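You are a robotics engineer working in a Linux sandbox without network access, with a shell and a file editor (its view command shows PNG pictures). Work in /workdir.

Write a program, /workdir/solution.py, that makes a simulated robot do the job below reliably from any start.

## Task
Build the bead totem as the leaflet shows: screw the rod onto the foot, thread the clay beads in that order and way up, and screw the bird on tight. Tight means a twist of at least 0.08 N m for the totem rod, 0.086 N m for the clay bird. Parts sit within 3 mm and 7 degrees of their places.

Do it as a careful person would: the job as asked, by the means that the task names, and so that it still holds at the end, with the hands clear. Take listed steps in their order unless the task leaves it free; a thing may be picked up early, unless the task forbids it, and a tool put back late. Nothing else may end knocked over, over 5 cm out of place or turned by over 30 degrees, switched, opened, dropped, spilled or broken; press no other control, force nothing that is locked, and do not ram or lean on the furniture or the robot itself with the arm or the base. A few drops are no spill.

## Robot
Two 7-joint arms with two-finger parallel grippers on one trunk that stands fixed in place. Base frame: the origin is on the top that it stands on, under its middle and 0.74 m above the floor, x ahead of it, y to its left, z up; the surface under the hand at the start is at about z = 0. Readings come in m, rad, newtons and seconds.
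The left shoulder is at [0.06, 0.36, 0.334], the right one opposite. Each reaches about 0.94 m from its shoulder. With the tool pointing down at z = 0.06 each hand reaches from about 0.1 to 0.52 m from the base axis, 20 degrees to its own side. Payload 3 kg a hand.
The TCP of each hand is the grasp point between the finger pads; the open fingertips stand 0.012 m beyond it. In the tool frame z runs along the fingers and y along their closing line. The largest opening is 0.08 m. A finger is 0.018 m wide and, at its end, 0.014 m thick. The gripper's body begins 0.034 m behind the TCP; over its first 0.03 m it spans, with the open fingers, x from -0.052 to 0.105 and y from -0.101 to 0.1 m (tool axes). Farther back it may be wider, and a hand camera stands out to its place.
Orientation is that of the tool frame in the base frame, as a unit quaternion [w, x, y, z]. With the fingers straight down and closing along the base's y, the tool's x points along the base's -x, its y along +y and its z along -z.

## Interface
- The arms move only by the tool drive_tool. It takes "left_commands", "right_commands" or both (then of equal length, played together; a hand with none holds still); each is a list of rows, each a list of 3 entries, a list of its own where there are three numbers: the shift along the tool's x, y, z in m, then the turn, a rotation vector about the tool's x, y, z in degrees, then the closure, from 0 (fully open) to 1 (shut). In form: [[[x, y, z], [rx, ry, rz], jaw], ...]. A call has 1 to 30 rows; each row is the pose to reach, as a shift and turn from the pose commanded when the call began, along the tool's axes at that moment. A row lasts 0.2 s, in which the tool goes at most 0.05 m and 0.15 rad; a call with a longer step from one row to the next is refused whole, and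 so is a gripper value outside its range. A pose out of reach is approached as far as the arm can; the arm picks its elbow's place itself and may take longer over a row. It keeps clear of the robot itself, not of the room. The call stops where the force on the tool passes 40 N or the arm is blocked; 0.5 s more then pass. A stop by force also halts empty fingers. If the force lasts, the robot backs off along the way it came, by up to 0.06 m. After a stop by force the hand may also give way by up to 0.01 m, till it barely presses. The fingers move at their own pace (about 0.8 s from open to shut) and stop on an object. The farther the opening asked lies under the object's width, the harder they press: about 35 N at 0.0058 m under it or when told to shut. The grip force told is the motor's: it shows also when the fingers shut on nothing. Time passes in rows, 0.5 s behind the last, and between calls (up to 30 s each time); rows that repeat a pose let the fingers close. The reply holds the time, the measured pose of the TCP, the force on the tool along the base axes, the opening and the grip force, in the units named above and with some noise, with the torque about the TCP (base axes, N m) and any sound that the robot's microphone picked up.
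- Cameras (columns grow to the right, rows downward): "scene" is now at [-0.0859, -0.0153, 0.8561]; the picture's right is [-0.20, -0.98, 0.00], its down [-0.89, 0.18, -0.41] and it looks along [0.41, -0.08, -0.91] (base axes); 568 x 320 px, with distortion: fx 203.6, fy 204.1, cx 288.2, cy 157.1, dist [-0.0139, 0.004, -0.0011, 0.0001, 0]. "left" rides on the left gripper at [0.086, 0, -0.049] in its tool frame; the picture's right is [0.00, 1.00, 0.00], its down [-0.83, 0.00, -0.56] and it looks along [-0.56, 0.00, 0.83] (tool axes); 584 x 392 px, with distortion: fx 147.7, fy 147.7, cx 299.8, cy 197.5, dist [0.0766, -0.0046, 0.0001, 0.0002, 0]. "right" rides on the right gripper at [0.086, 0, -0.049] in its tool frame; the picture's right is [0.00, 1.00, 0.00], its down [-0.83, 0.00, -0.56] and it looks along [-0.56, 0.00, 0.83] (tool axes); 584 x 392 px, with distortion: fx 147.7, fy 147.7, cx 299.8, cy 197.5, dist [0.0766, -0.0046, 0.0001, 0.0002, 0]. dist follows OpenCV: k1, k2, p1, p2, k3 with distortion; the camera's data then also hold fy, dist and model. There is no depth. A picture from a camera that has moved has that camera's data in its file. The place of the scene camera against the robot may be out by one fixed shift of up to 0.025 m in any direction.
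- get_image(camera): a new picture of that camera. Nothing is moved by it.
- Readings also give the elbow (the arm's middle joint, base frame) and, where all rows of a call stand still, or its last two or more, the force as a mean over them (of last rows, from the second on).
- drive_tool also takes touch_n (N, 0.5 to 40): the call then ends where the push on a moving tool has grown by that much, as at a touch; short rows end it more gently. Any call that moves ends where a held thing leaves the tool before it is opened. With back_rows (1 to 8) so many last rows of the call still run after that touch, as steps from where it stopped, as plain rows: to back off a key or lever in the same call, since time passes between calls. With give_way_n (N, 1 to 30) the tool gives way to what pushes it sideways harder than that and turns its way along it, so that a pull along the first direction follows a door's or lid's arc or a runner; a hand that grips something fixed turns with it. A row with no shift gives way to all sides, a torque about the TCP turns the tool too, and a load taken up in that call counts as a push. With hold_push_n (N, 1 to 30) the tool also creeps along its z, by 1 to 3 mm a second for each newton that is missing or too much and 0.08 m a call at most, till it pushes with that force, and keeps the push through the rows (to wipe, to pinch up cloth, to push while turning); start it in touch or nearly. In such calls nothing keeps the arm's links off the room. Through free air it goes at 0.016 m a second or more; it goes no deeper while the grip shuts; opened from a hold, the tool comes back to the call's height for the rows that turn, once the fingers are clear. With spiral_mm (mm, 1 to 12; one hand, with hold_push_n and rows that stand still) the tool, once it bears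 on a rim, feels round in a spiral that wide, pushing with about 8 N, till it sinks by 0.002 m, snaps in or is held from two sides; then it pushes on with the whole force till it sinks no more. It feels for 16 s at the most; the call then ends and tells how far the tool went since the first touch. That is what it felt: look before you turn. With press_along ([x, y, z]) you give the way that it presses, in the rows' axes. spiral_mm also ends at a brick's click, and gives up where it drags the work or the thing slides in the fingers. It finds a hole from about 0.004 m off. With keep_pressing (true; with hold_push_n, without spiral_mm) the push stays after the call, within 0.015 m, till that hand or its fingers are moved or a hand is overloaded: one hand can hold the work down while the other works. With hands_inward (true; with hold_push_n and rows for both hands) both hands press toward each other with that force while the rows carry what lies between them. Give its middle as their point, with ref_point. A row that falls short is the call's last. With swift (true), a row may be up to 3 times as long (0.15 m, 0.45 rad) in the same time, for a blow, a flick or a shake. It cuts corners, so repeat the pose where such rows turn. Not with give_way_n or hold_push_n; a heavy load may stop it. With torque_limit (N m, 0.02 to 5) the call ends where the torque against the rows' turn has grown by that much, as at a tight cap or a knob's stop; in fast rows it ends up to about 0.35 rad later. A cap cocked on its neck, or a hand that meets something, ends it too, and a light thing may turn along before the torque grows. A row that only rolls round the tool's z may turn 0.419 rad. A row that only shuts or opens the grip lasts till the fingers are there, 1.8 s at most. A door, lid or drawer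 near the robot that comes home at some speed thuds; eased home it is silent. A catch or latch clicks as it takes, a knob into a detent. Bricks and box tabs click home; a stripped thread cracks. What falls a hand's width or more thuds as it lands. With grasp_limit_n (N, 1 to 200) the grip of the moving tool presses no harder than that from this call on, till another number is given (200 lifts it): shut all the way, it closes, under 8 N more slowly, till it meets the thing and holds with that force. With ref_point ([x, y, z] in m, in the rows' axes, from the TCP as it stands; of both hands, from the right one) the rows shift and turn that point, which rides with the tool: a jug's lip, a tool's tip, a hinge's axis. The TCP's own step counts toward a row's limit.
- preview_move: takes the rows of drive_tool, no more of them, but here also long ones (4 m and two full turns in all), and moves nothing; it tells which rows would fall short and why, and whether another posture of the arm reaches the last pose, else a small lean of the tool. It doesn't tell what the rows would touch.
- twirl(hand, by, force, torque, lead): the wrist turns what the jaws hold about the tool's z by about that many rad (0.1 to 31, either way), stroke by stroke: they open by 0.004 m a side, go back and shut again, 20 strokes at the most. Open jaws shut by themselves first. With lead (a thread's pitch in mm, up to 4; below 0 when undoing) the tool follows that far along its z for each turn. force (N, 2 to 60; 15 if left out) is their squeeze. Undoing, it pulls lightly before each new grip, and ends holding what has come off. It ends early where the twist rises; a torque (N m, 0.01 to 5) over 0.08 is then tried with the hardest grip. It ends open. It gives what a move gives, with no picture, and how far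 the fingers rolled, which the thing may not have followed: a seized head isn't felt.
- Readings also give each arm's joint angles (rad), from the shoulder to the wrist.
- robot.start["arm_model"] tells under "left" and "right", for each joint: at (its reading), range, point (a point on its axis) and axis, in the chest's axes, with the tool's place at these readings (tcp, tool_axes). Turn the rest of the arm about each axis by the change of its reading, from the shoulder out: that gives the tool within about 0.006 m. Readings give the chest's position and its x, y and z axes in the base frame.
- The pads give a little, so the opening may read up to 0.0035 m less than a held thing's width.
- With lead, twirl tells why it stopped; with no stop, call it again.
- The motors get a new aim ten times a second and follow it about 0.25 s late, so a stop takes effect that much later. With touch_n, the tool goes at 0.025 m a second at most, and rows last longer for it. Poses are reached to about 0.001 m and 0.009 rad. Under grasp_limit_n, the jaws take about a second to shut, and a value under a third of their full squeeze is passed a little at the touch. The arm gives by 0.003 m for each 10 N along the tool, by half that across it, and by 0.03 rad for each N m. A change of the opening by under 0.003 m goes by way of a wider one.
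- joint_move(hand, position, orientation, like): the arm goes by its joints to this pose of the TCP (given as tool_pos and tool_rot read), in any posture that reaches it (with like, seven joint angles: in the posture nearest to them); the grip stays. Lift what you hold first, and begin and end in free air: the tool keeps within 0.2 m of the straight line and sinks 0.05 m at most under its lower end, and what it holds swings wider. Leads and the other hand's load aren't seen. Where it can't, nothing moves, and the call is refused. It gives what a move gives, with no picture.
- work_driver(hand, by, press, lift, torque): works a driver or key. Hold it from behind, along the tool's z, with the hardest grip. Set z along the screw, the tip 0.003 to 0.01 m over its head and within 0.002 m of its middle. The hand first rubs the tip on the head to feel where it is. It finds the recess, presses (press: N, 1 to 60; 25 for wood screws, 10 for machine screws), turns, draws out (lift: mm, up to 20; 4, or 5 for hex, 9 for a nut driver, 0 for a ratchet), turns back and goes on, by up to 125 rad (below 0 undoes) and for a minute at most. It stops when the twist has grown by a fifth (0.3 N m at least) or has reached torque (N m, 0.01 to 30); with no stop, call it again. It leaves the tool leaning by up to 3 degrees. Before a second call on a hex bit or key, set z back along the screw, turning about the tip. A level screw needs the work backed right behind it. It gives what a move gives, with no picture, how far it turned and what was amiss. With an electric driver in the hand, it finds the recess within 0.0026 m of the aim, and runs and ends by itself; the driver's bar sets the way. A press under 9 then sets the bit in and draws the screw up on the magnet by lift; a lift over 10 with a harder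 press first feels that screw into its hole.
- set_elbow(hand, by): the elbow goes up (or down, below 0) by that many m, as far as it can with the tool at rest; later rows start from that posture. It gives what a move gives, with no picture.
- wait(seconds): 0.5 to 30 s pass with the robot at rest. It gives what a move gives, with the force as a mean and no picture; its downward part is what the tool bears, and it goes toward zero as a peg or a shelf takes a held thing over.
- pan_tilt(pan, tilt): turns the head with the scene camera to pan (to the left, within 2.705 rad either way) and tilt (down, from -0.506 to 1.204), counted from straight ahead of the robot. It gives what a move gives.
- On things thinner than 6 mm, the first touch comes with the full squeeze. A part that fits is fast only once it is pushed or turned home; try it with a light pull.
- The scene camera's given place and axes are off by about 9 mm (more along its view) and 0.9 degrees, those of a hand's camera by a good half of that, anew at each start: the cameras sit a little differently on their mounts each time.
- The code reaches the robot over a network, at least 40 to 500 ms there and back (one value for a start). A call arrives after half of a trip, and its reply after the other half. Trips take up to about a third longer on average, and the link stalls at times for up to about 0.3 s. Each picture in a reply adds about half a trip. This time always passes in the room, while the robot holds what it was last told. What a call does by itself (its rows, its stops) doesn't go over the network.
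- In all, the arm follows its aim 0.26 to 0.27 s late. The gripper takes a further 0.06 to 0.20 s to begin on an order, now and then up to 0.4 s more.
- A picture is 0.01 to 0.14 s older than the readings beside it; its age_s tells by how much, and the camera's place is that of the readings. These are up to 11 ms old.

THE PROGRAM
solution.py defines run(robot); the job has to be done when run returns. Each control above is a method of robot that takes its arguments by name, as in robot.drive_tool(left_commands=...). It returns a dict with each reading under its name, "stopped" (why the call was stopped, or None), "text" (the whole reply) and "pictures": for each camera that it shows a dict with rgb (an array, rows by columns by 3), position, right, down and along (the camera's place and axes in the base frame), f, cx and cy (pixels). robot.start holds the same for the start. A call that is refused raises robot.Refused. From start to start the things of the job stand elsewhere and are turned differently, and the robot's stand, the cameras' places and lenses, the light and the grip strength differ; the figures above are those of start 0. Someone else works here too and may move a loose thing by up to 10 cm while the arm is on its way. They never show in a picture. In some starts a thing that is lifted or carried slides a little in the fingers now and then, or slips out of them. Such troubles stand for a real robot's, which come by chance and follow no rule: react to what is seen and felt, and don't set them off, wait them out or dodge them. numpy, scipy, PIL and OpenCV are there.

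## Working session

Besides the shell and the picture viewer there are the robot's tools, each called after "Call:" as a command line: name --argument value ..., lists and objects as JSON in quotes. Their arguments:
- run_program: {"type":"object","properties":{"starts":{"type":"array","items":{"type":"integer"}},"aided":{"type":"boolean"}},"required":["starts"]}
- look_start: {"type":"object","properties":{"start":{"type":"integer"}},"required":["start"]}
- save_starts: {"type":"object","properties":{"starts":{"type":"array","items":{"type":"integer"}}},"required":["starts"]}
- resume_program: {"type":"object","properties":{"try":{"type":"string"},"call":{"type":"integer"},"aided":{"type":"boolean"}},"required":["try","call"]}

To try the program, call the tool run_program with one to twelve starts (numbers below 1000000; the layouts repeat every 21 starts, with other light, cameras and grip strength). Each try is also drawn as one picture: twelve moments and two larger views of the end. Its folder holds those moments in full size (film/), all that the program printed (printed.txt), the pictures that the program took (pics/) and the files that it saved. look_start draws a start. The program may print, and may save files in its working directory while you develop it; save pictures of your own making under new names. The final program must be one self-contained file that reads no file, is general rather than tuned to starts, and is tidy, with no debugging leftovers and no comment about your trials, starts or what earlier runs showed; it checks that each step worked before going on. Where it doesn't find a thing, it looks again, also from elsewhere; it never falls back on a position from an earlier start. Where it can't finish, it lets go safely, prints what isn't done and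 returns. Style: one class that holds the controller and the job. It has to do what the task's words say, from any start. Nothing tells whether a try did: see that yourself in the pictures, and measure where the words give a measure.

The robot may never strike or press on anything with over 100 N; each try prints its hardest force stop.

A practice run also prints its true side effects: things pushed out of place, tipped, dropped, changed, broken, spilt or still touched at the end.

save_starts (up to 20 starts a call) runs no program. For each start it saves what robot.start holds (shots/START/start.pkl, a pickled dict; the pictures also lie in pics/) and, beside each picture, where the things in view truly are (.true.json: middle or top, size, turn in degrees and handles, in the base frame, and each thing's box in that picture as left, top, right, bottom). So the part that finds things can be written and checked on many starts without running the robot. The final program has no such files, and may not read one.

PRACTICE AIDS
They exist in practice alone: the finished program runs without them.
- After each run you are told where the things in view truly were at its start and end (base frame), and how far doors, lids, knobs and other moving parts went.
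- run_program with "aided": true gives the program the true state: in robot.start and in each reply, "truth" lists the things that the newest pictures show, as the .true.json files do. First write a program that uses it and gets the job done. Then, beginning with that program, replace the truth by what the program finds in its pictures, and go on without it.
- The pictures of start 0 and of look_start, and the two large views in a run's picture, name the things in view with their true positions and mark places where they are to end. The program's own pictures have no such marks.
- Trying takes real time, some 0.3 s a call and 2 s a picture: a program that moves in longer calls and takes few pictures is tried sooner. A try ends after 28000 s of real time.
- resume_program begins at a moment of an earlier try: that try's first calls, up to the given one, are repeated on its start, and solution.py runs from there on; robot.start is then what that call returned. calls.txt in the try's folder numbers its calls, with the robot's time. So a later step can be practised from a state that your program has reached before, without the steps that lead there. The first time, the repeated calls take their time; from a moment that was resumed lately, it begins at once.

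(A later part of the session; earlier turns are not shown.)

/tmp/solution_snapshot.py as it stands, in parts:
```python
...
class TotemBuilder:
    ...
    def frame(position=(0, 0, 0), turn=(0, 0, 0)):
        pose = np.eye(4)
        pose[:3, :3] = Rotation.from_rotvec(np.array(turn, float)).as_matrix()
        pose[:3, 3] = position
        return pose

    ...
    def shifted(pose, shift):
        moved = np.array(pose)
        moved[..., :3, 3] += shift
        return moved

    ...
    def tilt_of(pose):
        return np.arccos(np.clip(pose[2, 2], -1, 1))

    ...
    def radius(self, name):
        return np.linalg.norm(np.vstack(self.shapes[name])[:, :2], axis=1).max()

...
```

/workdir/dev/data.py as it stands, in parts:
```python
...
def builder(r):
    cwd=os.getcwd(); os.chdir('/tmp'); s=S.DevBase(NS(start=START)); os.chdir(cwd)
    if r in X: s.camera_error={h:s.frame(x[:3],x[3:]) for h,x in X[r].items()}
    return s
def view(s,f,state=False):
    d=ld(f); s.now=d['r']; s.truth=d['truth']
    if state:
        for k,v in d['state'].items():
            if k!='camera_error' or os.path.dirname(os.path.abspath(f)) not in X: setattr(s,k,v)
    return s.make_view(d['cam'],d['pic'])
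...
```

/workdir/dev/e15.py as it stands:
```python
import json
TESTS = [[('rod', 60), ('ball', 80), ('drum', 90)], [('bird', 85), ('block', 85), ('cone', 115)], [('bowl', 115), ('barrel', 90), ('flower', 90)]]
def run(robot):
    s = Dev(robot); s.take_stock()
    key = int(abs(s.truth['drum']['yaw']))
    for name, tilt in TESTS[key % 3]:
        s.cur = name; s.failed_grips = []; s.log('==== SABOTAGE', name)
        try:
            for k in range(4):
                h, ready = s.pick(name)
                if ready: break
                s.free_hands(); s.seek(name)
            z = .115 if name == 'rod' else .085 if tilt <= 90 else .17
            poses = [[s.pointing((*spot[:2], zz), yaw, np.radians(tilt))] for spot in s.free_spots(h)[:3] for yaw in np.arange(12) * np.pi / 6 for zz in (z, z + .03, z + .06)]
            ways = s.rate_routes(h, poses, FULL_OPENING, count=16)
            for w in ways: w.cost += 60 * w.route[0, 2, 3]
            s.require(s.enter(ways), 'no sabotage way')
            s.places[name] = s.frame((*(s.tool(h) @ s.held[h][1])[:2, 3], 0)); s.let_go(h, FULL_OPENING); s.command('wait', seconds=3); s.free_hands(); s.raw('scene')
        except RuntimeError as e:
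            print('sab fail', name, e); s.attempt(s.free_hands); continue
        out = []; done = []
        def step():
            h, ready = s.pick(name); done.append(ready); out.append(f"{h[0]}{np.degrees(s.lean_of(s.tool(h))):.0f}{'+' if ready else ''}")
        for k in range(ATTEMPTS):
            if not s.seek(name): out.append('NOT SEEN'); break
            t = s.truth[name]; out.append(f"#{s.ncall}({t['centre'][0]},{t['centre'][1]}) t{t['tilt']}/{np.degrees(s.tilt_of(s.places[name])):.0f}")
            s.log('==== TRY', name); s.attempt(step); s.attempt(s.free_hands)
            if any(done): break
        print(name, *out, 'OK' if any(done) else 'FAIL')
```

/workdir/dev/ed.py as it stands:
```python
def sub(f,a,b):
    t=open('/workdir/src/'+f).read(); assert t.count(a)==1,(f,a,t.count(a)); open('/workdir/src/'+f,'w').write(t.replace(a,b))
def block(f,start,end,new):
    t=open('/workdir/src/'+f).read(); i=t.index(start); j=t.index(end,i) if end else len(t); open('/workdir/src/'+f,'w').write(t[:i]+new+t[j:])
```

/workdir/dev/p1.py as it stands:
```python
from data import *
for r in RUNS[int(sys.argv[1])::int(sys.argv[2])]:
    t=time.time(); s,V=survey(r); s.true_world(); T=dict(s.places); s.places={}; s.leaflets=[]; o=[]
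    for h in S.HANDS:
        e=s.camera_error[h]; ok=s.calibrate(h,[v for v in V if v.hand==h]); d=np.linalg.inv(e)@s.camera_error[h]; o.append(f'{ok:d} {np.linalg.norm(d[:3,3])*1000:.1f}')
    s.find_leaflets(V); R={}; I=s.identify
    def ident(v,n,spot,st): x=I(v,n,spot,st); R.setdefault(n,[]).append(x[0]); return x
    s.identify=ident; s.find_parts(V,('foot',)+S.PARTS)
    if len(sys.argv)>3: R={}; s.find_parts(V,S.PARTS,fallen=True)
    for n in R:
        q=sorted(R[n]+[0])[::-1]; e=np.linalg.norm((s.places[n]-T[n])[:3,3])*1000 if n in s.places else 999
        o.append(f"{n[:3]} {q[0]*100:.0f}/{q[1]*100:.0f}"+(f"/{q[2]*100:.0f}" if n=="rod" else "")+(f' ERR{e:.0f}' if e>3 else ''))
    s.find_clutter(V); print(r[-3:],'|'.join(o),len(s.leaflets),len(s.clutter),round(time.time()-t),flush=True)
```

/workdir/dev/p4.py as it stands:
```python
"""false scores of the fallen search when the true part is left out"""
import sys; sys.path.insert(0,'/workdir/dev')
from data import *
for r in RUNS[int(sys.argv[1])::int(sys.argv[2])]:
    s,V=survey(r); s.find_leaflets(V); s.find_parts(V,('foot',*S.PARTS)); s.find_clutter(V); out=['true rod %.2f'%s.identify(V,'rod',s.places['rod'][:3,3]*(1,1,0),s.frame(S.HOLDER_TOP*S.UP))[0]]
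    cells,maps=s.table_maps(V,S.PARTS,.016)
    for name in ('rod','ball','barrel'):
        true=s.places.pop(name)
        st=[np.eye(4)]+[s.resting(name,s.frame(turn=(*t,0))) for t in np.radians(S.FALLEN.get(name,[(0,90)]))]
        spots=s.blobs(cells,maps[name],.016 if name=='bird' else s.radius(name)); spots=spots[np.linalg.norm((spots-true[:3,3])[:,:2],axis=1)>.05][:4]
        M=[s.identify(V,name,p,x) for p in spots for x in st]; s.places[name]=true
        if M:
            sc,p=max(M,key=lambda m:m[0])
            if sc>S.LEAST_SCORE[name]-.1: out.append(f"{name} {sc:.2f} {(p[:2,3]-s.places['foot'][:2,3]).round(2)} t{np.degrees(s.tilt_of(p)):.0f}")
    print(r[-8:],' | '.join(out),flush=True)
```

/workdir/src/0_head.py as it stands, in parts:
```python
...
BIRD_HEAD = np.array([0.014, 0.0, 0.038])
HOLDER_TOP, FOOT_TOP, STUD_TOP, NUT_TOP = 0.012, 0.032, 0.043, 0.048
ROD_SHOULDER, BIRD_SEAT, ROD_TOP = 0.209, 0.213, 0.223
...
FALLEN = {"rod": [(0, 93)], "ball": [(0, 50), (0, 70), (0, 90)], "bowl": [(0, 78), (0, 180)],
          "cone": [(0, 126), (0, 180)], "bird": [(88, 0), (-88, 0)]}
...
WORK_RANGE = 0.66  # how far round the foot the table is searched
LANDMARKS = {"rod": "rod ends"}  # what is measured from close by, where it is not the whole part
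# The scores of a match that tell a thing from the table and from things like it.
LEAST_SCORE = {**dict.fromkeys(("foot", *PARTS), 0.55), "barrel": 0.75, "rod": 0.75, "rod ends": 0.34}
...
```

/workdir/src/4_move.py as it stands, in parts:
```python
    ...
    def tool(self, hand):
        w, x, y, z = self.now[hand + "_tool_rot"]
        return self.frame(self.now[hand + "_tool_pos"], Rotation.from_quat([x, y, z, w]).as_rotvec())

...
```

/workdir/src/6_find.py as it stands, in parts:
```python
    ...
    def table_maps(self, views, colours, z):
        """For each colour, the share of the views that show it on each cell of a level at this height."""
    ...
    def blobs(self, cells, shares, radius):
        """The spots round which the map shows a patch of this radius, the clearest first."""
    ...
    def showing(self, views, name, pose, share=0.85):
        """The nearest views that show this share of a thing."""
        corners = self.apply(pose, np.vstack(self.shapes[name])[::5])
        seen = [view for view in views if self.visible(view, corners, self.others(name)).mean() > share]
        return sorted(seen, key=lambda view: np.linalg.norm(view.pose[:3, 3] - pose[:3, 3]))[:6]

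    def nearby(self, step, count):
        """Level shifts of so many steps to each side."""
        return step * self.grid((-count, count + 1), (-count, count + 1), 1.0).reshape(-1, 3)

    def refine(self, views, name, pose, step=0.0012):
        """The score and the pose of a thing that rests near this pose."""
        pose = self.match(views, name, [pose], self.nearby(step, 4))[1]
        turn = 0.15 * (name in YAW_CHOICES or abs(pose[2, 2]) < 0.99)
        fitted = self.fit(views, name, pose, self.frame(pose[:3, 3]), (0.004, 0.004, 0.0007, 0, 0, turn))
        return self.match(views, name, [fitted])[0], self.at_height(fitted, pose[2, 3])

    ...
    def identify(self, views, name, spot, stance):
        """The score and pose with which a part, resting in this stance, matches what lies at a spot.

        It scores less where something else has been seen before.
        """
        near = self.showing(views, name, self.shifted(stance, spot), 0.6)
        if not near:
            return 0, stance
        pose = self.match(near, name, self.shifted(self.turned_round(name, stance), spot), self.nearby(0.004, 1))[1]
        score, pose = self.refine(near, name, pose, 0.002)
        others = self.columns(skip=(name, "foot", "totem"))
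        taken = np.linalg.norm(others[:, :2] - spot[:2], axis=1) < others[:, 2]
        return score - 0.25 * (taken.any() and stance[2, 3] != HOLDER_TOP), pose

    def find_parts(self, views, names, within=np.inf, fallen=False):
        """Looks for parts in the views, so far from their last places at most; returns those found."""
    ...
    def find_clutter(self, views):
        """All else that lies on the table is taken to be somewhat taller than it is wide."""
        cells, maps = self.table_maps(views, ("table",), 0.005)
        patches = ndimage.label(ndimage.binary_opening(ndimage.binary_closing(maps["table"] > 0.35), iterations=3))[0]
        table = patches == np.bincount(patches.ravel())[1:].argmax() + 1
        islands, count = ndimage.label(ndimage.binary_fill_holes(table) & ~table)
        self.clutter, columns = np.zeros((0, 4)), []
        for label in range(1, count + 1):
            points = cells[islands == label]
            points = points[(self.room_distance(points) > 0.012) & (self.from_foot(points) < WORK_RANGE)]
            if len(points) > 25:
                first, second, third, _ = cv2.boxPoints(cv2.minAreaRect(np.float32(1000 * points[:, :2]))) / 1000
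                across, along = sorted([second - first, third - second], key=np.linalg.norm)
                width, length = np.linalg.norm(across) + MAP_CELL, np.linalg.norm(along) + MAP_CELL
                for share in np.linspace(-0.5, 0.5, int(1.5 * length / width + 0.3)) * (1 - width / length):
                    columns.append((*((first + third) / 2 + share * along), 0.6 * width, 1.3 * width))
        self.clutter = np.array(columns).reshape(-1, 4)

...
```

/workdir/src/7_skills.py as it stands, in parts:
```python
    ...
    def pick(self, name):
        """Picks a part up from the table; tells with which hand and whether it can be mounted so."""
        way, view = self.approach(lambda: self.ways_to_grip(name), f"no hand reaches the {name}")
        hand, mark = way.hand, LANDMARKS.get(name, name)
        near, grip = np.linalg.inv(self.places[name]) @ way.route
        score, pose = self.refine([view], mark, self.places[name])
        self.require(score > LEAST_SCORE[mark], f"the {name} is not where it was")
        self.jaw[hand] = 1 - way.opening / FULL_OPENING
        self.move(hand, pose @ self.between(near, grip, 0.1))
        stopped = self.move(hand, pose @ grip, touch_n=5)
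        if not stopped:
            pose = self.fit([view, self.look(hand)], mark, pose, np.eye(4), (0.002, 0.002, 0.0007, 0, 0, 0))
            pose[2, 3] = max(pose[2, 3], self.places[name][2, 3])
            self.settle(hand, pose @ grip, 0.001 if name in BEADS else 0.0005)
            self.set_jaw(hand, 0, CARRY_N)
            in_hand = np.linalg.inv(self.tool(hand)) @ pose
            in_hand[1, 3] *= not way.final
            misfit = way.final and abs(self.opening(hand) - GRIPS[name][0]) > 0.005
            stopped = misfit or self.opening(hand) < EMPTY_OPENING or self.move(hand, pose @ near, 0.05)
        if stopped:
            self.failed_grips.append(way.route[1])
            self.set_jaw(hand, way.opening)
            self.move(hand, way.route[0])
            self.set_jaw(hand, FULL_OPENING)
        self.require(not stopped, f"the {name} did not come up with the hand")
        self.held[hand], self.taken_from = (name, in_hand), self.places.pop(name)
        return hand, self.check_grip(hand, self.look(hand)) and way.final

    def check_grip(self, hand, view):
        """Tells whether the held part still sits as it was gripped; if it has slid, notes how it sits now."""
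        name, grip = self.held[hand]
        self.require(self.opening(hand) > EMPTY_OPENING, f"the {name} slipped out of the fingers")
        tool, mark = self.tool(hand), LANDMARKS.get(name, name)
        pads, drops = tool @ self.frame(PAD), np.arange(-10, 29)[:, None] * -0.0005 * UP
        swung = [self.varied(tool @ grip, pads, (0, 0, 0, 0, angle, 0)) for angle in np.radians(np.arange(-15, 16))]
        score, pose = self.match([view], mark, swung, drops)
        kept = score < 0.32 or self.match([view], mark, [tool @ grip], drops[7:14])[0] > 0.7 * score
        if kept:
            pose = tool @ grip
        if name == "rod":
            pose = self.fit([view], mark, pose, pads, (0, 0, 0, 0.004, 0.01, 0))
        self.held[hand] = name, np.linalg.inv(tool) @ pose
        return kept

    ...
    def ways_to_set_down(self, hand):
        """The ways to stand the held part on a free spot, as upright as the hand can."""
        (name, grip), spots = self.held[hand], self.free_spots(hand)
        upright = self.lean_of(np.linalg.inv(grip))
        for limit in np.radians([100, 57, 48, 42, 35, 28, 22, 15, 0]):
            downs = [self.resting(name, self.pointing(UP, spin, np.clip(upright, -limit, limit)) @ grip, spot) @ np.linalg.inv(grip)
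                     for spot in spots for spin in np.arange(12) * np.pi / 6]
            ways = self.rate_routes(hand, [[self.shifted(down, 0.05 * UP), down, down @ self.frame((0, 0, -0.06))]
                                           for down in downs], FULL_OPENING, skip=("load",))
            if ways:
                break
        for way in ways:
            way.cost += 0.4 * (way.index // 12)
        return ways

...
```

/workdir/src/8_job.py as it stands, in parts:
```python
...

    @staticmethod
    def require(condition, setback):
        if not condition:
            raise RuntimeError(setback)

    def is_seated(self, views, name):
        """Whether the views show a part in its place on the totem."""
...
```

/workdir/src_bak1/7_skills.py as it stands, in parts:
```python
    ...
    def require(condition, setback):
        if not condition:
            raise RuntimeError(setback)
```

View /workdir/v/a.png

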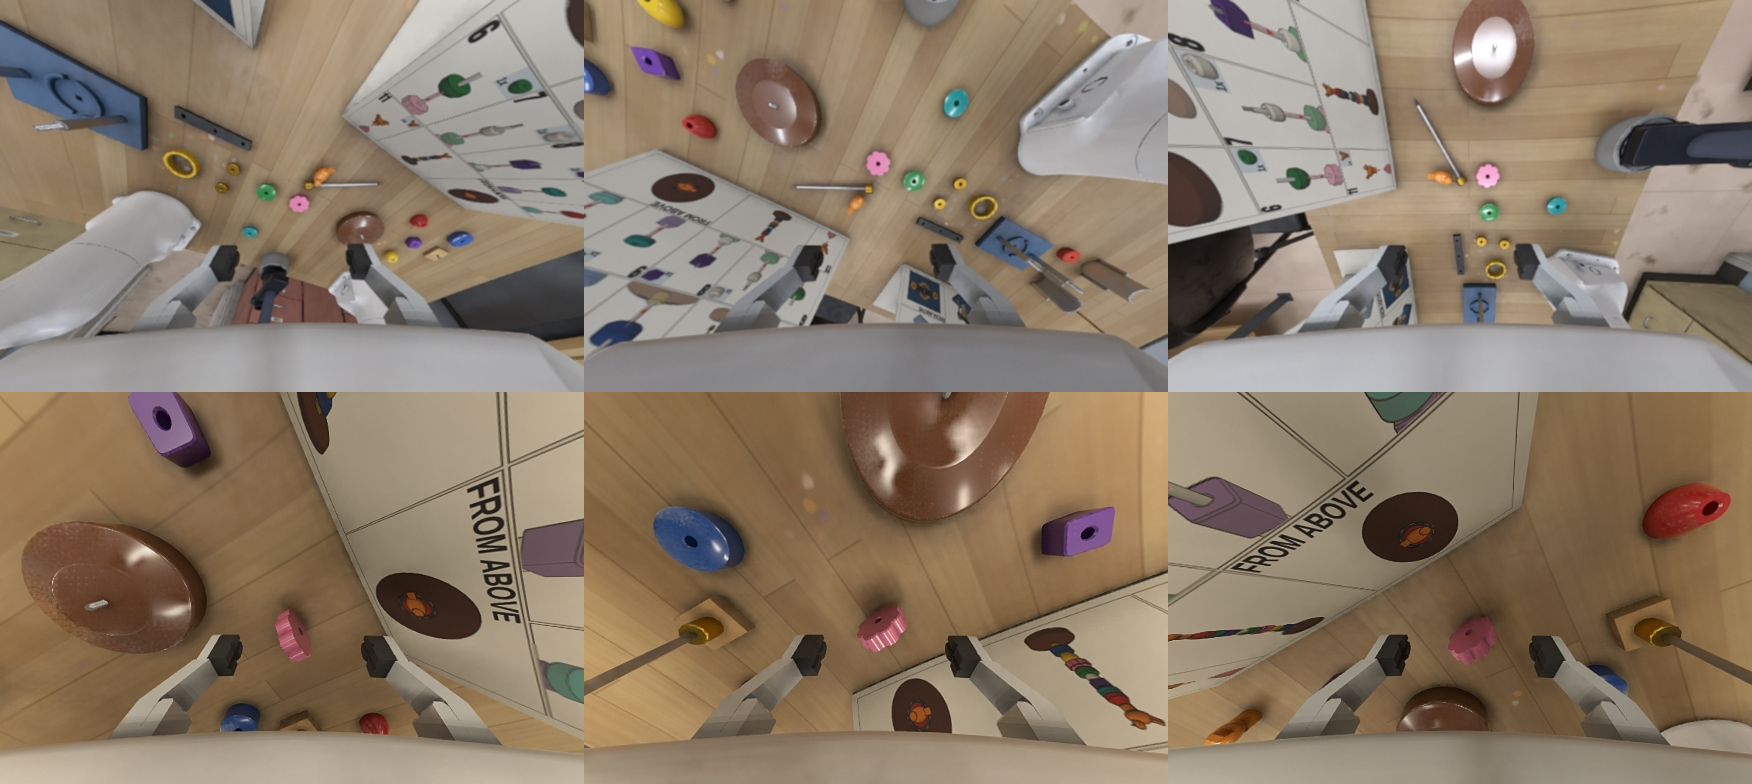

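```bash
cd /workdir; cat > dev/p6.py <<'E'
"""p6.py name files...: replays a fallen search"""
import sys; sys.path.insert(0,'/workdir/dev')
from data import *
name=sys.argv[1]; s=builder(None); V=[view(s,f,True) for f in sys.argv[2:]]; s.places=dict(s.places); print(s.places.pop(name,np.eye(4))[:3,3], s.truth[name]['centre'], s.truth[name]['tilt'])
cells,maps=s.table_maps(V,[name],.016); print('blobs',s.blobs(cells,maps[name],s.radius(name))[:6,:2].round(3).tolist())
I=s.identify; R=[]
def ident(v,n,spot,st):
    x=I(v,n,spot,st); R.append(x); print(spot[:2],len(s.showing(v,n,s.shifted(st,spot),.6)),round(x[0],2),x[1][:3,3],round(np.degrees(s.tilt_of(x[1]))),round(np.degrees(np.arctan2(x[1][1,2],x[1][0,2])))); return x
s.identify=ident; print(s.find_parts(V,[name],fallen=True))
E
export OMP_NUM_THREADS=1; python3 dev/p6.py rod runs/027_start4/p07[47]*look* runs/027_start4/p080*;  python3 dev/p6.py flower runs/027_start13/p35[58]*look* runs/027_start13/p361*; grep -i "holder\|stand\|block \[" truth.txt | head -3
```

```text
[0.3296 0.0938 0.    ] [0.38, -0.01, 0.009] 93
blobs [[0.29, 0.232], [0.228, 0.242], [0.34, 0.065], [0.248, 0.347], [0.248, -0.305], [0.253, 0.297]]
[0.29   0.2325] 3 0.49 [0.2881 0.2341 0.    ] 0 0
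[0.29   0.2325] 3 0.64 [0.2865 0.226  0.012 ] 0 0
[0.29   0.2325] 3 0.69 [0.2915 0.2262 0.0133] 93 104
[0.2275 0.2425] 3 0.44 [0.226 0.244 0.   ] 0 0
[0.2275 0.2425] 3 0.6 [0.2272 0.2365 0.012 ] 0 0
[0.2275 0.2425] 3 0.61 [0.2258 0.2373 0.0133] 93 89
[0.34  0.065] 3 0.56 [0.3448 0.0677 0.    ] 0 0
[0.34  0.065] 3 0.53 [0.3419 0.0615 0.012 ] 0 0
[0.34  0.065] 0 0 [-0.008  -0.      0.0133] 93 0
[0.2475 0.3475] 2 0.2 [0.2352 0.338  0.    ] 0 0
[0.2475 0.3475] 2 0.42 [0.2353 0.3477 0.012 ] 0 0
[0.2475 0.3475] 2 0.44 [0.2458 0.3464 0.0133] 93 93
[]
[ 0.4162 -0.171   0.0259] [0.408, -0.17, 0.028] 90
blobs [[0.398, -0.163]]
[ 0.3975 -0.1625] 3 0.33 [ 0.3935 -0.1682  0.    ] 0 0
[ 0.3975 -0.1625] 3 0.34 [ 0.4022 -0.1709  0.0259] 90 120
[]
```

```bash
cd /workdir; python3 - <<'E'
import sys; sys.path.insert(0,'dev')
from ed import *
sub('6_find.py','near = self.showing(views, name, self.shifted(stance, spot), 0.6)','near = self.showing(views, name, self.frame(spot), 0.6)')
sub('6_find.py','spot), self.nearby(0.004, 1))[1]','spot), self.nearby(0.004, 3))[1]')
sub('6_find.py','''        self.clutter, columns = np.zeros((0, 4)), []
''','''        columns = [(*self.places["rod"][:2, 3], HOLDER_RADIUS, 2 * HOLDER_TOP)] if "rod" in self.places else []
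''')
sub('6_find.py','''        """All else that lies on the table is taken to be somewhat taller than it is wide."""''','''        """Notes the rod's holder and all else on the table, which is taken to be somewhat taller than wide."""''')
sub('0_head.py','HOLDER_TOP, FOOT_TOP, STUD_TOP, NUT_TOP = 0.012, 0.032, 0.043, 0.048','HOLDER_RADIUS, HOLDER_TOP = 0.032, 0.012\nFOOT_TOP, STUD_TOP, NUT_TOP = 0.032, 0.043, 0.048')
sub('0_head.py','LANDMARKS = {"rod": "rod ends"}  # what is measured from close by, where it is not the whole part\n','')
sub('6_find.py','''    def nearby(self, step, count):''','''    @staticmethod
    def landmark(name, grip):
        """What is measured of a part from close by: of a rod in line with the fingers, only its ends."""
        return "rod ends" if name == "rod" and abs(grip[2, 2]) > 0.72 else name

    def nearby(self, step, count):''')
sub('7_skills.py','''        hand, mark = way.hand, LANDMARKS.get(name, name)
        near, grip = np.linalg.inv(self.places[name]) @ way.route
''','''        near, grip = np.linalg.inv(self.places[name]) @ way.route
        hand, mark = way.hand, self.landmark(name, grip)
''')
sub('7_skills.py','tool, mark = self.tool(hand), LANDMARKS.get(name, name)','tool, mark = self.tool(hand), self.landmark(name, grip)')
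sub('8_job.py','LANDMARKS.get(name, name)','self.landmark(name, np.eye(4))')
sub('7_skills.py','''        """The ways to stand the held part on a free spot, as upright as the hand can."""''','''        """The ways to stand the held part on a free spot, as upright as the hand can.

        A cone that is upside down is first laid on its side.
        """''')
sub('7_skills.py','''        for limit in np.radians([100, 57''','''        if name == "cone" and abs(upright) > np.radians(115):
            upright -= np.sign(upright) * np.radians(FALLEN[name][0][1])
        for limit in np.radians([100, 57''')
E
dev/build.sh dev/log.py dev/e15.py; export OMP_NUM_THREADS=1; time python3 dev/p6.py rod runs/027_start4/p07[47]*look* runs/027_start4/p080*;  python3 dev/p6.py flower runs/027_start13/p35[58]*look* runs/027_start13/p361*; ls runs/027_start17/p0[6-9]*; python3 - <<'E'
import sys; sys.path.insert(0,'/workdir/dev')
from data import *
for f in sorted(glob.glob('runs/027_start17/p*rod_pick0.pkl'))[1:6]+sorted(glob.glob('runs/027_start9/p*rod_pick0.pkl'))[1:2]:
    s=builder(None); v=view(s,f,True); print(f[-30:],[(round(r[0],2),r[1][:3,3].round(4).tolist()) for r in (s.refine([v],m,s.places['rod']) for m in ('rod','rod ends'))],s.places['rod'][:3,3].round(4).tolist())
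E
```

```text
[0.3296 0.0938 0.    ] [0.38, -0.01, 0.009] 93
blobs [[0.29, 0.232], [0.228, 0.242], [0.34, 0.065], [0.248, 0.347], [0.248, -0.305], [0.253, 0.297]]
[0.29   0.2325] 3 0.49 [0.2881 0.2341 0.    ] 0 0
[0.29   0.2325] 3 0.64 [0.2865 0.226  0.012 ] 0 0
[0.29   0.2325] 3 0.69 [0.2915 0.2262 0.0133] 93 104
[0.2275 0.2425] 3 0.44 [0.226 0.244 0.   ] 0 0
[0.2275 0.2425] 3 0.6 [0.2272 0.2365 0.012 ] 0 0
[0.2275 0.2425] 3 0.61 [0.2258 0.2373 0.0133] 93 89
[0.34  0.065] 3 0.56 [0.3448 0.0677 0.    ] 0 0
[0.34  0.065] 3 0.53 [0.3419 0.0615 0.012 ] 0 0
[0.34  0.065] 0 0.8 [0.3375 0.0723 0.0133] 93 -62
[0.2475 0.3475] 2 0.22 [0.2354 0.3359 0.    ] 0 0
[0.2475 0.3475] 2 0.5 [0.2351 0.3277 0.012 ] 0 0
[0.2475 0.3475] 2 0.42 [0.2456 0.3498 0.0133] 93 93
['rod']
[ 0.4162 -0.171   0.0259] [0.408, -0.17, 0.028] 90
blobs [[0.398, -0.163]]
[ 0.3975 -0.1625] 3 0.33 [ 0.3935 -0.1682  0.    ] 0 0
[ 0.3975 -0.1625] 3 0.92 [ 0.4165 -0.17    0.0259] 90 180
['flower']
runs/027_start17/p066_scene_.pkl
runs/027_start17/p069_left_rod_lookround.pkl
runs/027_start17/p072_left_rod_lookround.pkl
runs/027_start17/p075_left_rod_lookround.pkl
runs/027_start17/p082_right_rod_pick0.pkl
runs/027_start17/p088_left_rod_lookround.pkl
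runs/027_start17/p091_left_rod_lookround.pkl
runs/027_start17/p094_left_rod_lookround.pkl
art17/p082_right_rod_pick0.pkl [(np.float64(0.57), [0.4399, 0.3579, 0.0133]), (np.float64(0.28), [0.4394, 0.3582, 0.0133])] [0.4368, 0.3533, 0.0133]
art17/p101_right_rod_pick0.pkl [(np.float64(0.45), [0.439, 0.349, 0.0133]), (np.float64(0.28), [0.4395, 0.3579, 0.0133])] [0.4379, 0.3535, 0.0133]
art17/p125_right_rod_pick0.pkl [(np.float64(0.59), [0.44, 0.3577, 0.0133]), (np.float64(0.3), [0.4399, 0.358, 0.0133])] [0.4373, 0.3528, 0.0133]
art17/p146_right_rod_pick0.pkl [(np.float64(0.45), [0.4398, 0.3482, 0.0133]), (np.float64(0.28), [0.4393, 0.3577, 0.0133])] [0.438, 0.3528, 0.0133]
art17/p165_right_rod_pick0.pkl [(np.float64(0.41), [0.4405, 0.3483, 0.0133]), (np.float64(0.27), [0.4364, 0.3577, 0.0133])] [0.4384, 0.3526, 0.0133]
tart9/p081_right_rod_pick0.pkl [(np.float64(0.65), [0.3814, 0.2179, 0.0133]), (np.float64(0.4), [0.3814, 0.2201, 0.0133])] [0.3813, 0.2186, 0.0133]
real	0m4.422s
user	0m4.297s
sys	0m0.140s
```

```bash
cd /workdir; python3 - <<'E'
import sys; sys.path.insert(0,'dev')
from ed import *
sub('7_skills.py','self.require(score > LEAST_SCORE[mark], f"the {name} is not where it was")','self.require(score > min(LEAST_SCORE[mark], 0.5), f"the {name} is not where it was")')
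t=open('dev/e15.py').read().replace('''                h, ready = s.pick(name)
                if ready: break
''','''                try: h, ready = s.pick(name)
                except RuntimeError: ready = False
                if ready: break
''').replace("[('rod', 60), ('ball', 80), ('drum', 90)]","[('rod', 60), ('wheel', 90), ('rod', 50)]").replace("[('bird', 85), ('block', 85), ('cone', 115)]","[('bird', 85), ('block', 60), ('cone', 115)]").replace("[('bowl', 115), ('barrel', 90), ('flower', 90)]","[('flower', 90), ('rod', 60), ('bird', 70)]")
open('dev/e15.py','w').write(t)
E
dev/build.sh dev/log.py dev/e15.py; export OMP_NUM_THREADS=1; (python3 dev/p1.py 0 2 > /tmp/a0 2>&1 & python3 dev/p4.py 0 1 > /tmp/a1 2>&1; wait); cat /tmp/a0 /tmp/a1 | cut -c1-230
```

```text
rt0 1 0.0|1 0.0|foo 71/17|rod 91/80/49|dru 108/21|bal 111/47|flo 105/0|bow 112/0|bar 107/66|blo 98/0|whe 108/0|con 99/0|bir 79/27 2 15 9
t12 1 0.0|1 0.0|foo 68/29|rod 95/83/63|dru 106/19|bal 110/49|flo 102/0|bow 110/0|bar 102/64|blo 97/0|whe 109/0|con 111/0|bir 78/29 2 3 8
rt6 1 0.0|1 0.0|foo 67/17|rod 95/80/54|dru 114/21|bal 113/22|flo 103/0|bow 114/0|bar 105/62|blo 97/0|whe 109/0|con 108/0|bir 77/29 2 1 7
t21 1 0.0|1 0.0|foo 71/17|rod 98/87/58|dru 109/22|bal 112/42|flo 100/0|bow 111/0|bar 107/69|blo 98/0|whe 108/0|con 99/0|bir 82/28 2 1 7
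t23 1 0.0|1 0.0|foo 68/16|rod 83/79/55|dru 105/20|bal 108/51|flo 98/0|bow 110/0|bar 103/50|blo 92/0|whe 105/0|con 108/0|bir 81/25 2 1 7
t26 1 0.0|1 0.0|foo 70/36|rod 100/84/71|dru 99/22|bal 109/53|flo 105/0|bow 112/0|bar 103/68|blo 99/0|whe 109/0|con 112/0|bir 85/27 2 15 7
t28 1 0.0|1 0.0|foo 70/19|rod 101/92/58|dru 95/21|bal 111/55|flo 105/0|bow 113/0|bar 104/64|blo 97/0|whe 111/0|con 105/0|bir 83/28 2 2 7
t33 1 0.0|1 0.0|foo 68/21|rod 100/84/51|dru 109/17|bal 109/62|flo 102/0|bow 112/0|bar 107/60|blo 99/0|whe 110/0|con 111/0|bir 78/31 2 1 8
t39 1 0.0|1 0.0|foo 68/21|rod 99/86/61|dru 102/21|bal 107/29|flo 102/0|bow 112/0|bar 107/61|blo 100/0|whe 108/0|con 110/0|bir 82/23 2 6 7
4_start0 true rod 0.91 | barrel 0.66 [-0.22  0.43] t0
_start10 true rod 0.98
_start12 true rod 0.95
4_start3 true rod 1.03
4_start6 true rod 0.95
4_start7 true rod 0.99
_start21 true rod 0.98 | barrel 0.69 [-0.22  0.43] t0
_start22 true rod 0.94
_start23 true rod 0.83
_start25 true rod 0.95
_start26 true rod 1.01 | barrel 0.68 [-0.22 -0.23] t0
_start27 true rod 0.89
_start28 true rod 1.02
_start30 true rod 0.99
_start33 true rod 1.00
_start36 true rod 0.90
_start39 true rod 0.99
_start41 true rod 0.98 | rod 0.66 [0.01 0.38] t93
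```

Call:
run_program --starts '[4,17,10,8,14,16,19,13]' --aided true

```text
start 4: the program crashed; ended at 644 s after 370 calls; force stops 0; side effects: none; picture: runs/028_start4/film.png
truly, at the start (base frame, m): clay drum bead middle [0.4, -0.424, 0.01], turned 81.0 degrees; clay ball bead middle [0.242, -0.32, 0.015], turned 179.0 degrees; clay flower bead middle [0.277, 0.057, 0.008], turned -115.0 degrees; clay bowl bead middle [0.271, 0.147, 0.011], turned -82.0 degrees; clay barrel bead middle [0.173, -0.263, 0.009], turned -7.0 degrees; clay block bead middle [0.323, -0.33, 0.01], turned -63.0 degrees; clay wheel bead middle [0.107, 0.134, 0.008], turned 44.0 degrees; clay cone bead middle [0.39, -0.27, 0.012], turned 33.0 degrees; totem rod middle [0.32, -0.44, 0.107], turned 180.0 degrees; clay bird middle [0.379, 0.057, 0.023], turned 168.0 degrees; leaflet middle [0.58, -0.126, 0.133], turned -92.0 degrees; totem foot middle [0.28, -0.15, 0.022], turned -90.0 degrees
truly, at the end (base frame, m): clay drum bead middle [0.4, -0.424, 0.01], turned 81.0 degrees; clay ball bead middle [0.242, -0.32, 0.015], turned 179.0 degrees; clay flower bead middle [0.277, 0.057, 0.008], turned -115.0 degrees; clay bowl bead middle [0.271, 0.147, 0.011], turned -82.0 degrees; clay barrel bead middle [0.173, -0.263, 0.009], turned -7.0 degrees; clay block bead middle [0.323, -0.33, 0.01], turned -63.0 degrees; clay wheel bead middle [0.441, 0.169, 0.008], turned 76.0 degrees; clay cone bead middle [0.39, -0.27, 0.012], turned 33.0 degrees; totem rod middle [0.388, -0.011, 0.009], turned -144.0 degrees; clay bird middle [0.38, 0.057, 0.023], turned 167.0 degrees
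88 the rod is not where it was
rod #83(0.388,-0.011) t93/93 NOT SEEN FAIL
wheel #305(0.386,0.154) t90/90 r-10 #345(0.199,0.016) t180/0 l0+ OK
Traceback (most recent call last):
  File "solution.py", line 1425, in run
    try: h, ready = s.pick(name)
                    ~~~~~~^^^^^^
  File "solution.py", line 995, in pick
    way, view = self.approach(lambda: self.ways_to_grip(name), f"no hand reaches the {name}")
                ~~~~~~~~~~~~~^^^^^^^^^^^^^^^^^^^^^^^^^^^^^^^^^^^^^^^^^^^^^^^^^^^^^^^^^^^^^^^^
  File "solution.py", line 933, in approach
    way = self.enter(plan())
                     ~~~~^^
  File "solution.py", line 995, in <lambda>
    way, view = self.approach(lambda: self.ways_to_grip(name), f"no hand reaches the {name}")
                                      ~~~~~~~~~~~~~~~~~^^^^^^
  File "solution.py", line 980, in ways_to_grip
    for rank, (grips, width, final) in enumerate(self.grip_choices(name)):
                                       ~~~~~~~~~^^^^^^^^^^^^^^^^^^^^^^^^^
  File "solution.py", line 945, in grip_choices
    def around(leans, spins, levels=(np.mean(GRIPS[name][1:3]),), pad=PAD, pose=self.places[name]):
                                                                                ~~~~~~~~~~~^^^^^^
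KeyError: 'rod'

start 17: the program ran to its end; ended at 706 s after 361 calls; force stops 0; side effects: none; picture: runs/028_start17/film.png
truly, at the start (base frame, m): clay drum bead middle [0.235, -0.287, 0.01], turned 105.0 degrees; clay ball bead middle [0.129, 0.092, 0.015], turned -55.0 degrees; clay flower bead middle [0.338, -0.255, 0.008], turned -153.0 degrees; clay bowl bead middle [0.106, -0.095, 0.011], turned -123.0 degrees; clay barrel bead middle [0.183, 0.157, 0.009], turned 164.0 degrees; clay block bead middle [0.411, 0.023, 0.01], turned -36.0 degrees; clay wheel bead middle [0.046, 0.152, 0.008], turned 14.0 degrees; clay cone bead middle [0.393, -0.461, 0.012], turned -141.0 degrees; totem rod middle [0.32, -0.34, 0.107], turned 180.0 degrees; clay bird middle [0.267, 0.094, 0.023], turned 90.0 degrees; leaflet middle [0.591, -0.098, 0.133], turned -93.0 degrees; totem foot middle [0.28, -0.05, 0.022], turned -90.0 degrees
truly, at the end (base frame, m): clay drum bead middle [0.235, -0.287, 0.01], turned 105.0 degrees; clay ball bead middle [0.129, 0.092, 0.015], turned -55.0 degrees; clay flower bead middle [0.338, -0.255, 0.008], turned -153.0 degrees; clay bowl bead middle [0.106, -0.095, 0.011], turned -123.0 degrees; clay barrel bead middle [0.183, 0.157, 0.009], turned 164.0 degrees; clay block bead middle [0.411, 0.023, 0.01], turned -36.0 degrees; clay wheel bead middle [0.492, 0.188, 0.008], turned -96.0 degrees; clay cone bead middle [0.393, -0.461, 0.012], turned -141.0 degrees; totem rod middle [0.366, 0.151, 0.095], turned -22.0 degrees; clay bird middle [0.267, 0.094, 0.023], turned 90.0 degrees; leaflet middle [0.589, 0.57, 0.133], turned -90.0 degrees
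rod #77(0.44,0.263) t93/93 r-27 #115(0.379,0.15) t0/0 r0+ OK
sab fail wheel stopped (left hand): the held thing left the tool; the commanded pose is now the measured one
195 the wheel slipped out of the fingers
255 slid rod
rod #235(0.351,0.191) t93/93 r-27 NOT SEEN FAIL

start 10: the program ran to its end; ended at 705 s after 334 calls; force stops 0; side effects: none; picture: runs/028_start10/film.png
truly, at the start (base frame, m): clay drum bead middle [0.2, -0.266, 0.01], turned -24.0 degrees; clay ball bead middle [0.436, -0.063, 0.015], turned -52.0 degrees; clay flower bead middle [0.187, -0.179, 0.008], turned 80.0 degrees; clay bowl bead middle [0.377, 0.064, 0.011], turned 164.0 degrees; clay barrel bead middle [0.188, 0.201, 0.009], turned 128.0 degrees; clay block bead middle [0.253, -0.195, 0.01], turned 107.0 degrees; clay wheel bead middle [0.137, 0.127, 0.008], turned -172.0 degrees; clay cone bead middle [0.378, -0.166, 0.012], turned 106.0 degrees; totem rod middle [0.32, -0.34, 0.107], turned 180.0 degrees; clay bird middle [0.084, 0.024, 0.023], turned 93.0 degrees; leaflet middle [0.597, -0.044, 0.133], turned -90.0 degrees; totem foot middle [0.28, -0.05, 0.022], turned -90.0 degrees
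truly, at the end (base frame, m): clay drum bead middle [0.2, -0.266, 0.01], turned -24.0 degrees; clay ball bead middle [0.436, -0.063, 0.015], turned -52.0 degrees; clay flower bead middle [0.187, -0.179, 0.008], turned 80.0 degrees; clay bowl bead middle [0.377, 0.064, 0.011], turned 164.0 degrees; clay barrel bead middle [0.188, 0.201, 0.009], turned 128.0 degrees; clay block bead middle [0.253, -0.195, 0.01], turned 107.0 degrees; clay wheel bead middle [0.46, -0.411, 0.008], turned 156.0 degrees; clay cone bead middle [0.378, -0.166, 0.012], turned 106.0 degrees; totem rod middle [0.32, 0.191, 0.095], turned 68.0 degrees; clay bird middle [0.084, 0.024, 0.023], turned 93.0 degrees; leaflet middle [0.589, 0.57, 0.133], turned -90.0 degrees
94 slid rod
rod #76(0.44,0.282) t93/93 r-27 #118(0.32,0.187) t0/0 r0+ OK
wheel #180(0.393,-0.451) t90/90 r-27 #213(0.464,-0.41) t0/0 r0+ OK
rod #269(0.33,0.19) t93/93 r-27 #311(0.32,0.189) t0/0 r0+ OK

start 8: the program ran to its end; ended at 427 s after 231 calls; force stops 0; side effects: none; picture: runs/028_start8/film.png
truly, at the start (base frame, m): clay drum bead middle [0.318, -0.145, 0.01], turned 136.0 degrees; clay ball bead middle [0.112, 0.113, 0.015], turned 87.0 degrees; clay flower bead middle [0.079, -0.12, 0.008], turned -161.0 degrees; clay bowl bead middle [0.348, 0.338, 0.011], turned 11.0 degrees; clay barrel bead middle [0.347, -0.072, 0.009], turned -96.0 degrees; clay block bead middle [0.245, -0.065, 0.01], turned 166.0 degrees; clay wheel bead middle [0.441, 0.236, 0.008], turned -68.0 degrees; clay cone bead middle [0.447, -0.005, 0.012], turned -109.0 degrees; totem rod middle [0.32, -0.24, 0.107], turned 180.0 degrees; clay bird middle [0.372, 0.168, 0.023], turned -105.0 degrees;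 leaflet middle [0.603, 0.014, 0.133], turned -89.0 degrees
truly, at the end (base frame, m): clay drum bead middle [0.318, -0.145, 0.01], turned 136.0 degrees; clay ball bead middle [0.112, 0.113, 0.015], turned 87.0 degrees; clay flower bead middle [0.079, -0.12, 0.008], turned -161.0 degrees; clay bowl bead middle [0.348, 0.338, 0.011], turned 11.0 degrees; clay barrel bead middle [0.347, -0.072, 0.009], turned -96.0 degrees; clay block bead middle [0.275, -0.074, 0.01], turned -105.0 degrees; clay wheel bead middle [0.441, 0.236, 0.008], turned -68.0 degrees; clay cone bead middle [0.32, 0.23, 0.012], turned -36.0 degrees; totem rod middle [0.32, -0.24, 0.107], turned 180.0 degrees; clay bird middle [0.459, -0.312, 0.023], turned 60.0 degrees; leaflet middle [0.589, 0.67, 0.133], turned -90.0 degrees
bird #99(0.263,-0.382) t0/0 r0+ OK
sab fail block stopped (left hand): the held thing left the tool; the commanded pose is now the measured one
cone #204(0.421,0.028) t0/0 r0+ OK

start 14: the program ran to its end; ended at 635 s after 357 calls; force stops 0; side effects: none; picture: runs/028_start14/film.png
truly, at the start (base frame, m): clay drum bead middle [0.346, -0.188, 0.01], turned -61.0 degrees; clay ball bead middle [0.338, 0.139, 0.015], turned -115.0 degrees; clay flower bead middle [0.141, -0.121, 0.008], turned 137.0 degrees; clay bowl bead middle [0.245, 0.135, 0.011], turned 147.0 degrees; clay barrel bead middle [0.401, -0.002, 0.009], turned -75.0 degrees; clay block bead middle [0.42, -0.107, 0.01], turned 148.0 degrees; clay wheel bead middle [0.145, 0.025, 0.008], turned -106.0 degrees; clay cone bead middle [0.062, -0.145, 0.012], turned 167.0 degrees; totem rod middle [0.32, -0.34, 0.107], turned 180.0 degrees; clay bird middle [0.448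, 0.195, 0.023], turned -126.0 degrees; leaflet middle [0.58, -0.105, 0.133], turned -93.0 degrees; totem foot middle [0.28, -0.05, 0.022], turned -90.0 degrees
truly, at the end (base frame, m): 
bird #92(0.407,0.382) t86/88 l20 #132(0.441,0.237) t86/88 l-27 #175(0.443,0.224) t0/0 r0+ OK
253 moved
block #249(0.36,-0.477) t180/0 r0+ OK
cone #330(0.062,-0.145) t0/0 r-0+ OK

start 16: the program ran to its end; ended at 615 s after 347 calls; force stops 0; side effects: none; picture: runs/028_start16/film.png
truly, at the start (base frame, m): clay drum bead middle [0.239, -0.27, 0.01], turned -49.0 degrees; clay ball bead middle [0.059, -0.119, 0.015], turned -95.0 degrees; clay flower bead middle [0.438, -0.123, 0.008], turned -138.0 degrees; clay bowl bead middle [0.424, 0.243, 0.011], turned 115.0 degrees; clay barrel bead middle [0.465, 0.018, 0.009], turned 57.0 degrees; clay block bead middle [0.442, -0.221, 0.01], turned -116.0 degrees; clay wheel bead middle [0.115, 0.18, 0.008], turned 130.0 degrees; clay cone bead middle [0.432, -0.34, 0.012], turned 106.0 degrees; totem rod middle [0.32, -0.34, 0.107], turned 180.0 degrees; clay bird middle [0.314, 0.156, 0.023], turned 38.0 degrees; leaflet middle [0.601, -0.065, 0.133], turned -91.0 degrees; totem foot middle [0.28, -0.05, 0.022], turned -90.0 degrees
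truly, at the end (base frame, m): clay drum bead middle [0.239, -0.27, 0.01], turned -49.0 degrees; clay ball bead middle [0.059, -0.119, 0.015], turned -95.0 degrees; clay flower bead middle [0.438, -0.123, 0.008], turned -138.0 degrees; clay bowl bead middle [0.424, 0.243, 0.011], turned 115.0 degrees; clay barrel bead middle [0.465, 0.018, 0.009], turned 57.0 degrees; clay block bead middle [0.4, 0.11, 0.01], turned 0.0 degrees; clay wheel bead middle [0.115, 0.18, 0.008], turned 130.0 degrees; clay cone bead middle [0.459, -0.409, 0.012], turned -25.0 degrees; totem rod middle [0.32, -0.34, 0.107], turned 180.0 degrees; clay bird middle [0.301, 0.17, 0.023], turned -60.0 degrees; leaflet middle [0.589, 0.57, 0.133], turned -90.0 degrees
bird #83(0.261,0.232) t0/0 r-0+ OK
block #147(0.382,-0.226) t90/90 l-20 #185(0.401,0.111) t0/0 r-0+ OK
cone #257(0.316,-0.493) t180/180 r-27 #290(0.454,-0.398) t128/126 r-27 #324(0.453,-0.429) t0/0 r-0+ OK

start 19: the program ran to its end; ended at 1076 s after 594 calls; force stops 0; side effects: none; picture: runs/028_start19/film.png
truly, at the start (base frame, m): clay drum bead middle [0.289, -0.334, 0.01], turned -35.0 degrees; clay ball bead middle [0.089, 0.128, 0.015], turned -141.0 degrees; clay flower bead middle [0.183, -0.551, 0.008], turned -135.0 degrees; clay bowl bead middle [0.406, 0.114, 0.011], turned -167.0 degrees; clay barrel bead middle [0.428, -0.259, 0.009], turned 134.0 degrees; clay block bead middle [0.132, -0.2, 0.01], turned -118.0 degrees; clay wheel bead middle [0.203, 0.058, 0.008], turned 23.0 degrees; clay cone bead middle [0.116, -0.071, 0.012], turned 98.0 degrees; totem rod middle [0.32, -0.44, 0.107], turned 180.0 degrees; clay bird middle [0.371, -0.012, 0.023], turned -26.0 degrees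; leaflet middle [0.6, -0.102, 0.133], turned -92.0 degrees; totem foot middle [0.28, -0.15, 0.022], turned -90.0 degrees
truly, at the end (base frame, m): clay drum bead middle [0.289, -0.334, 0.01], turned -35.0 degrees; clay ball bead middle [0.089, 0.128, 0.015], turned -141.0 degrees; clay flower bead middle [0.46, -0.45, 0.008], turned -150.0 degrees; clay bowl bead middle [0.406, 0.115, 0.011], turned -167.0 degrees; clay barrel bead middle [0.428, -0.259, 0.009], turned 134.0 degrees; clay block bead middle [0.132, -0.2, 0.01], turned -118.0 degrees; clay wheel bead middle [0.203, 0.058, 0.008], turned 23.0 degrees; clay cone bead middle [0.116, -0.071, 0.012], turned 98.0 degrees; totem rod middle [0.252, 0.148, 0.009], turned 64.0 degrees; clay bird middle [0.398, 0.02, 0.013], turned 180.0 degrees
flower #79(0.435,-0.384) t90/90 r-27 #111(0.459,-0.449) t0/0 r0+ OK
149 slid rod
174 moved
204 the rod is not where it was
220 the rod is not where it was
236 the rod is not where it was
252 the rod is not where it was
265 the rod is not where it was
281 the rod is not where it was
297 the rod is not where it was
313 the rod is not where it was
329 the rod is not where it was
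345 the rod is not where it was
rod #201(0.252,0.148) t93/93 #217(0.252,0.148) t93/93 #233(0.252,0.148) t93/93 #249(0.252,0.148) t93/93 #262(0.252,0.148) t93/93 #278(0.252,0.148) t93/93 #294(0.252,0.148) t93/93 #310(0.252,0.148) t93/93 #326(0.252,0.148) t93/93 #342(0.252,0.148) t93/93 FAIL
392 the bird is not where it was
414 the bird is not where it was
436 the bird is not where it was
458 the bird is not where it was
479 the bird is not where it was
502 the bird is not where it was
523 the bird is not where it was
545 the bird is not where it was
567 the bird is not where it was
590 the bird is not where it was
bird #388(0.398,0.02) t111/88 #409(0.398,0.02) t111/88 #431(0.398,0.02) t111/88 #453(0.398,0.02) t111/88 #474(0.398,0.02) t111/88 #497(0.398,0.02) t111/88 #519(0.398,0.02) t111/88 #540(0.398,0.02) t111/88 #562(0.398,0.02) t111/88 #586(0.398,0.02) t111/88 FAIL

start 13: the program ran to its end; ended at 830 s after 400 calls; force stops 0; side effects: none; picture: runs/028_start13/film.png
truly, at the start (base frame, m): clay drum bead middle [0.254, -0.274, 0.01], turned 62.0 degrees; clay ball bead middle [0.129, 0.129, 0.015], turned -37.0 degrees; clay flower bead middle [0.373, -0.264, 0.008], turned -94.0 degrees; clay bowl bead middle [0.339, 0.128, 0.011], turned 110.0 degrees; clay barrel bead middle [0.195, 0.099, 0.009], turned -99.0 degrees; clay block bead middle [0.417, 0.025, 0.01], turned -9.0 degrees; clay wheel bead middle [0.192, 0.247, 0.008], turned 146.0 degrees; clay cone bead middle [0.424, -0.386, 0.012], turned -121.0 degrees; totem rod middle [0.32, -0.34, 0.107], turned 180.0 degrees; clay bird middle [0.44, 0.171, 0.023], turned 110.0 degrees; leaflet middle [0.595, -0.065, 0.133], turned -90.0 degrees
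truly, at the end (base frame, m): clay drum bead middle [0.254, -0.274, 0.01], turned 62.0 degrees; clay ball bead middle [0.129, 0.129, 0.015], turned -37.0 degrees; clay flower bead middle [0.32, 0.23, 0.008], turned 75.0 degrees; clay bowl bead middle [0.339, 0.128, 0.011], turned 110.0 degrees; clay barrel bead middle [0.195, 0.099, 0.009], turned -99.0 degrees; clay block bead middle [0.417, 0.025, 0.01], turned -9.0 degrees; clay wheel bead middle [0.192, 0.247, 0.008], turned 146.0 degrees; clay cone bead middle [0.424, -0.386, 0.012], turned -121.0 degrees; totem rod middle [0.358, -0.211, 0.095], turned -156.0 degrees; clay bird middle [0.46, 0.25, 0.023], turned -180.0 degrees; leaflet middle [0.589, 0.57, 0.133], turned -90.0 degrees
flower #83(0.372,-0.211) t90/90 l-27 #124(0.32,0.231) t0/0 r-0+ OK
201 slid rod
rod #182(0.412,-0.148) t93/93 r-27 #224(0.38,-0.231) t0/0 l-0+ OK
bird #299(0.446,0.325) t86/88 l-0 #337(0.455,0.255) t86/88 l-20 #377(0.429,0.213) t0/0 l-0+ OK
```

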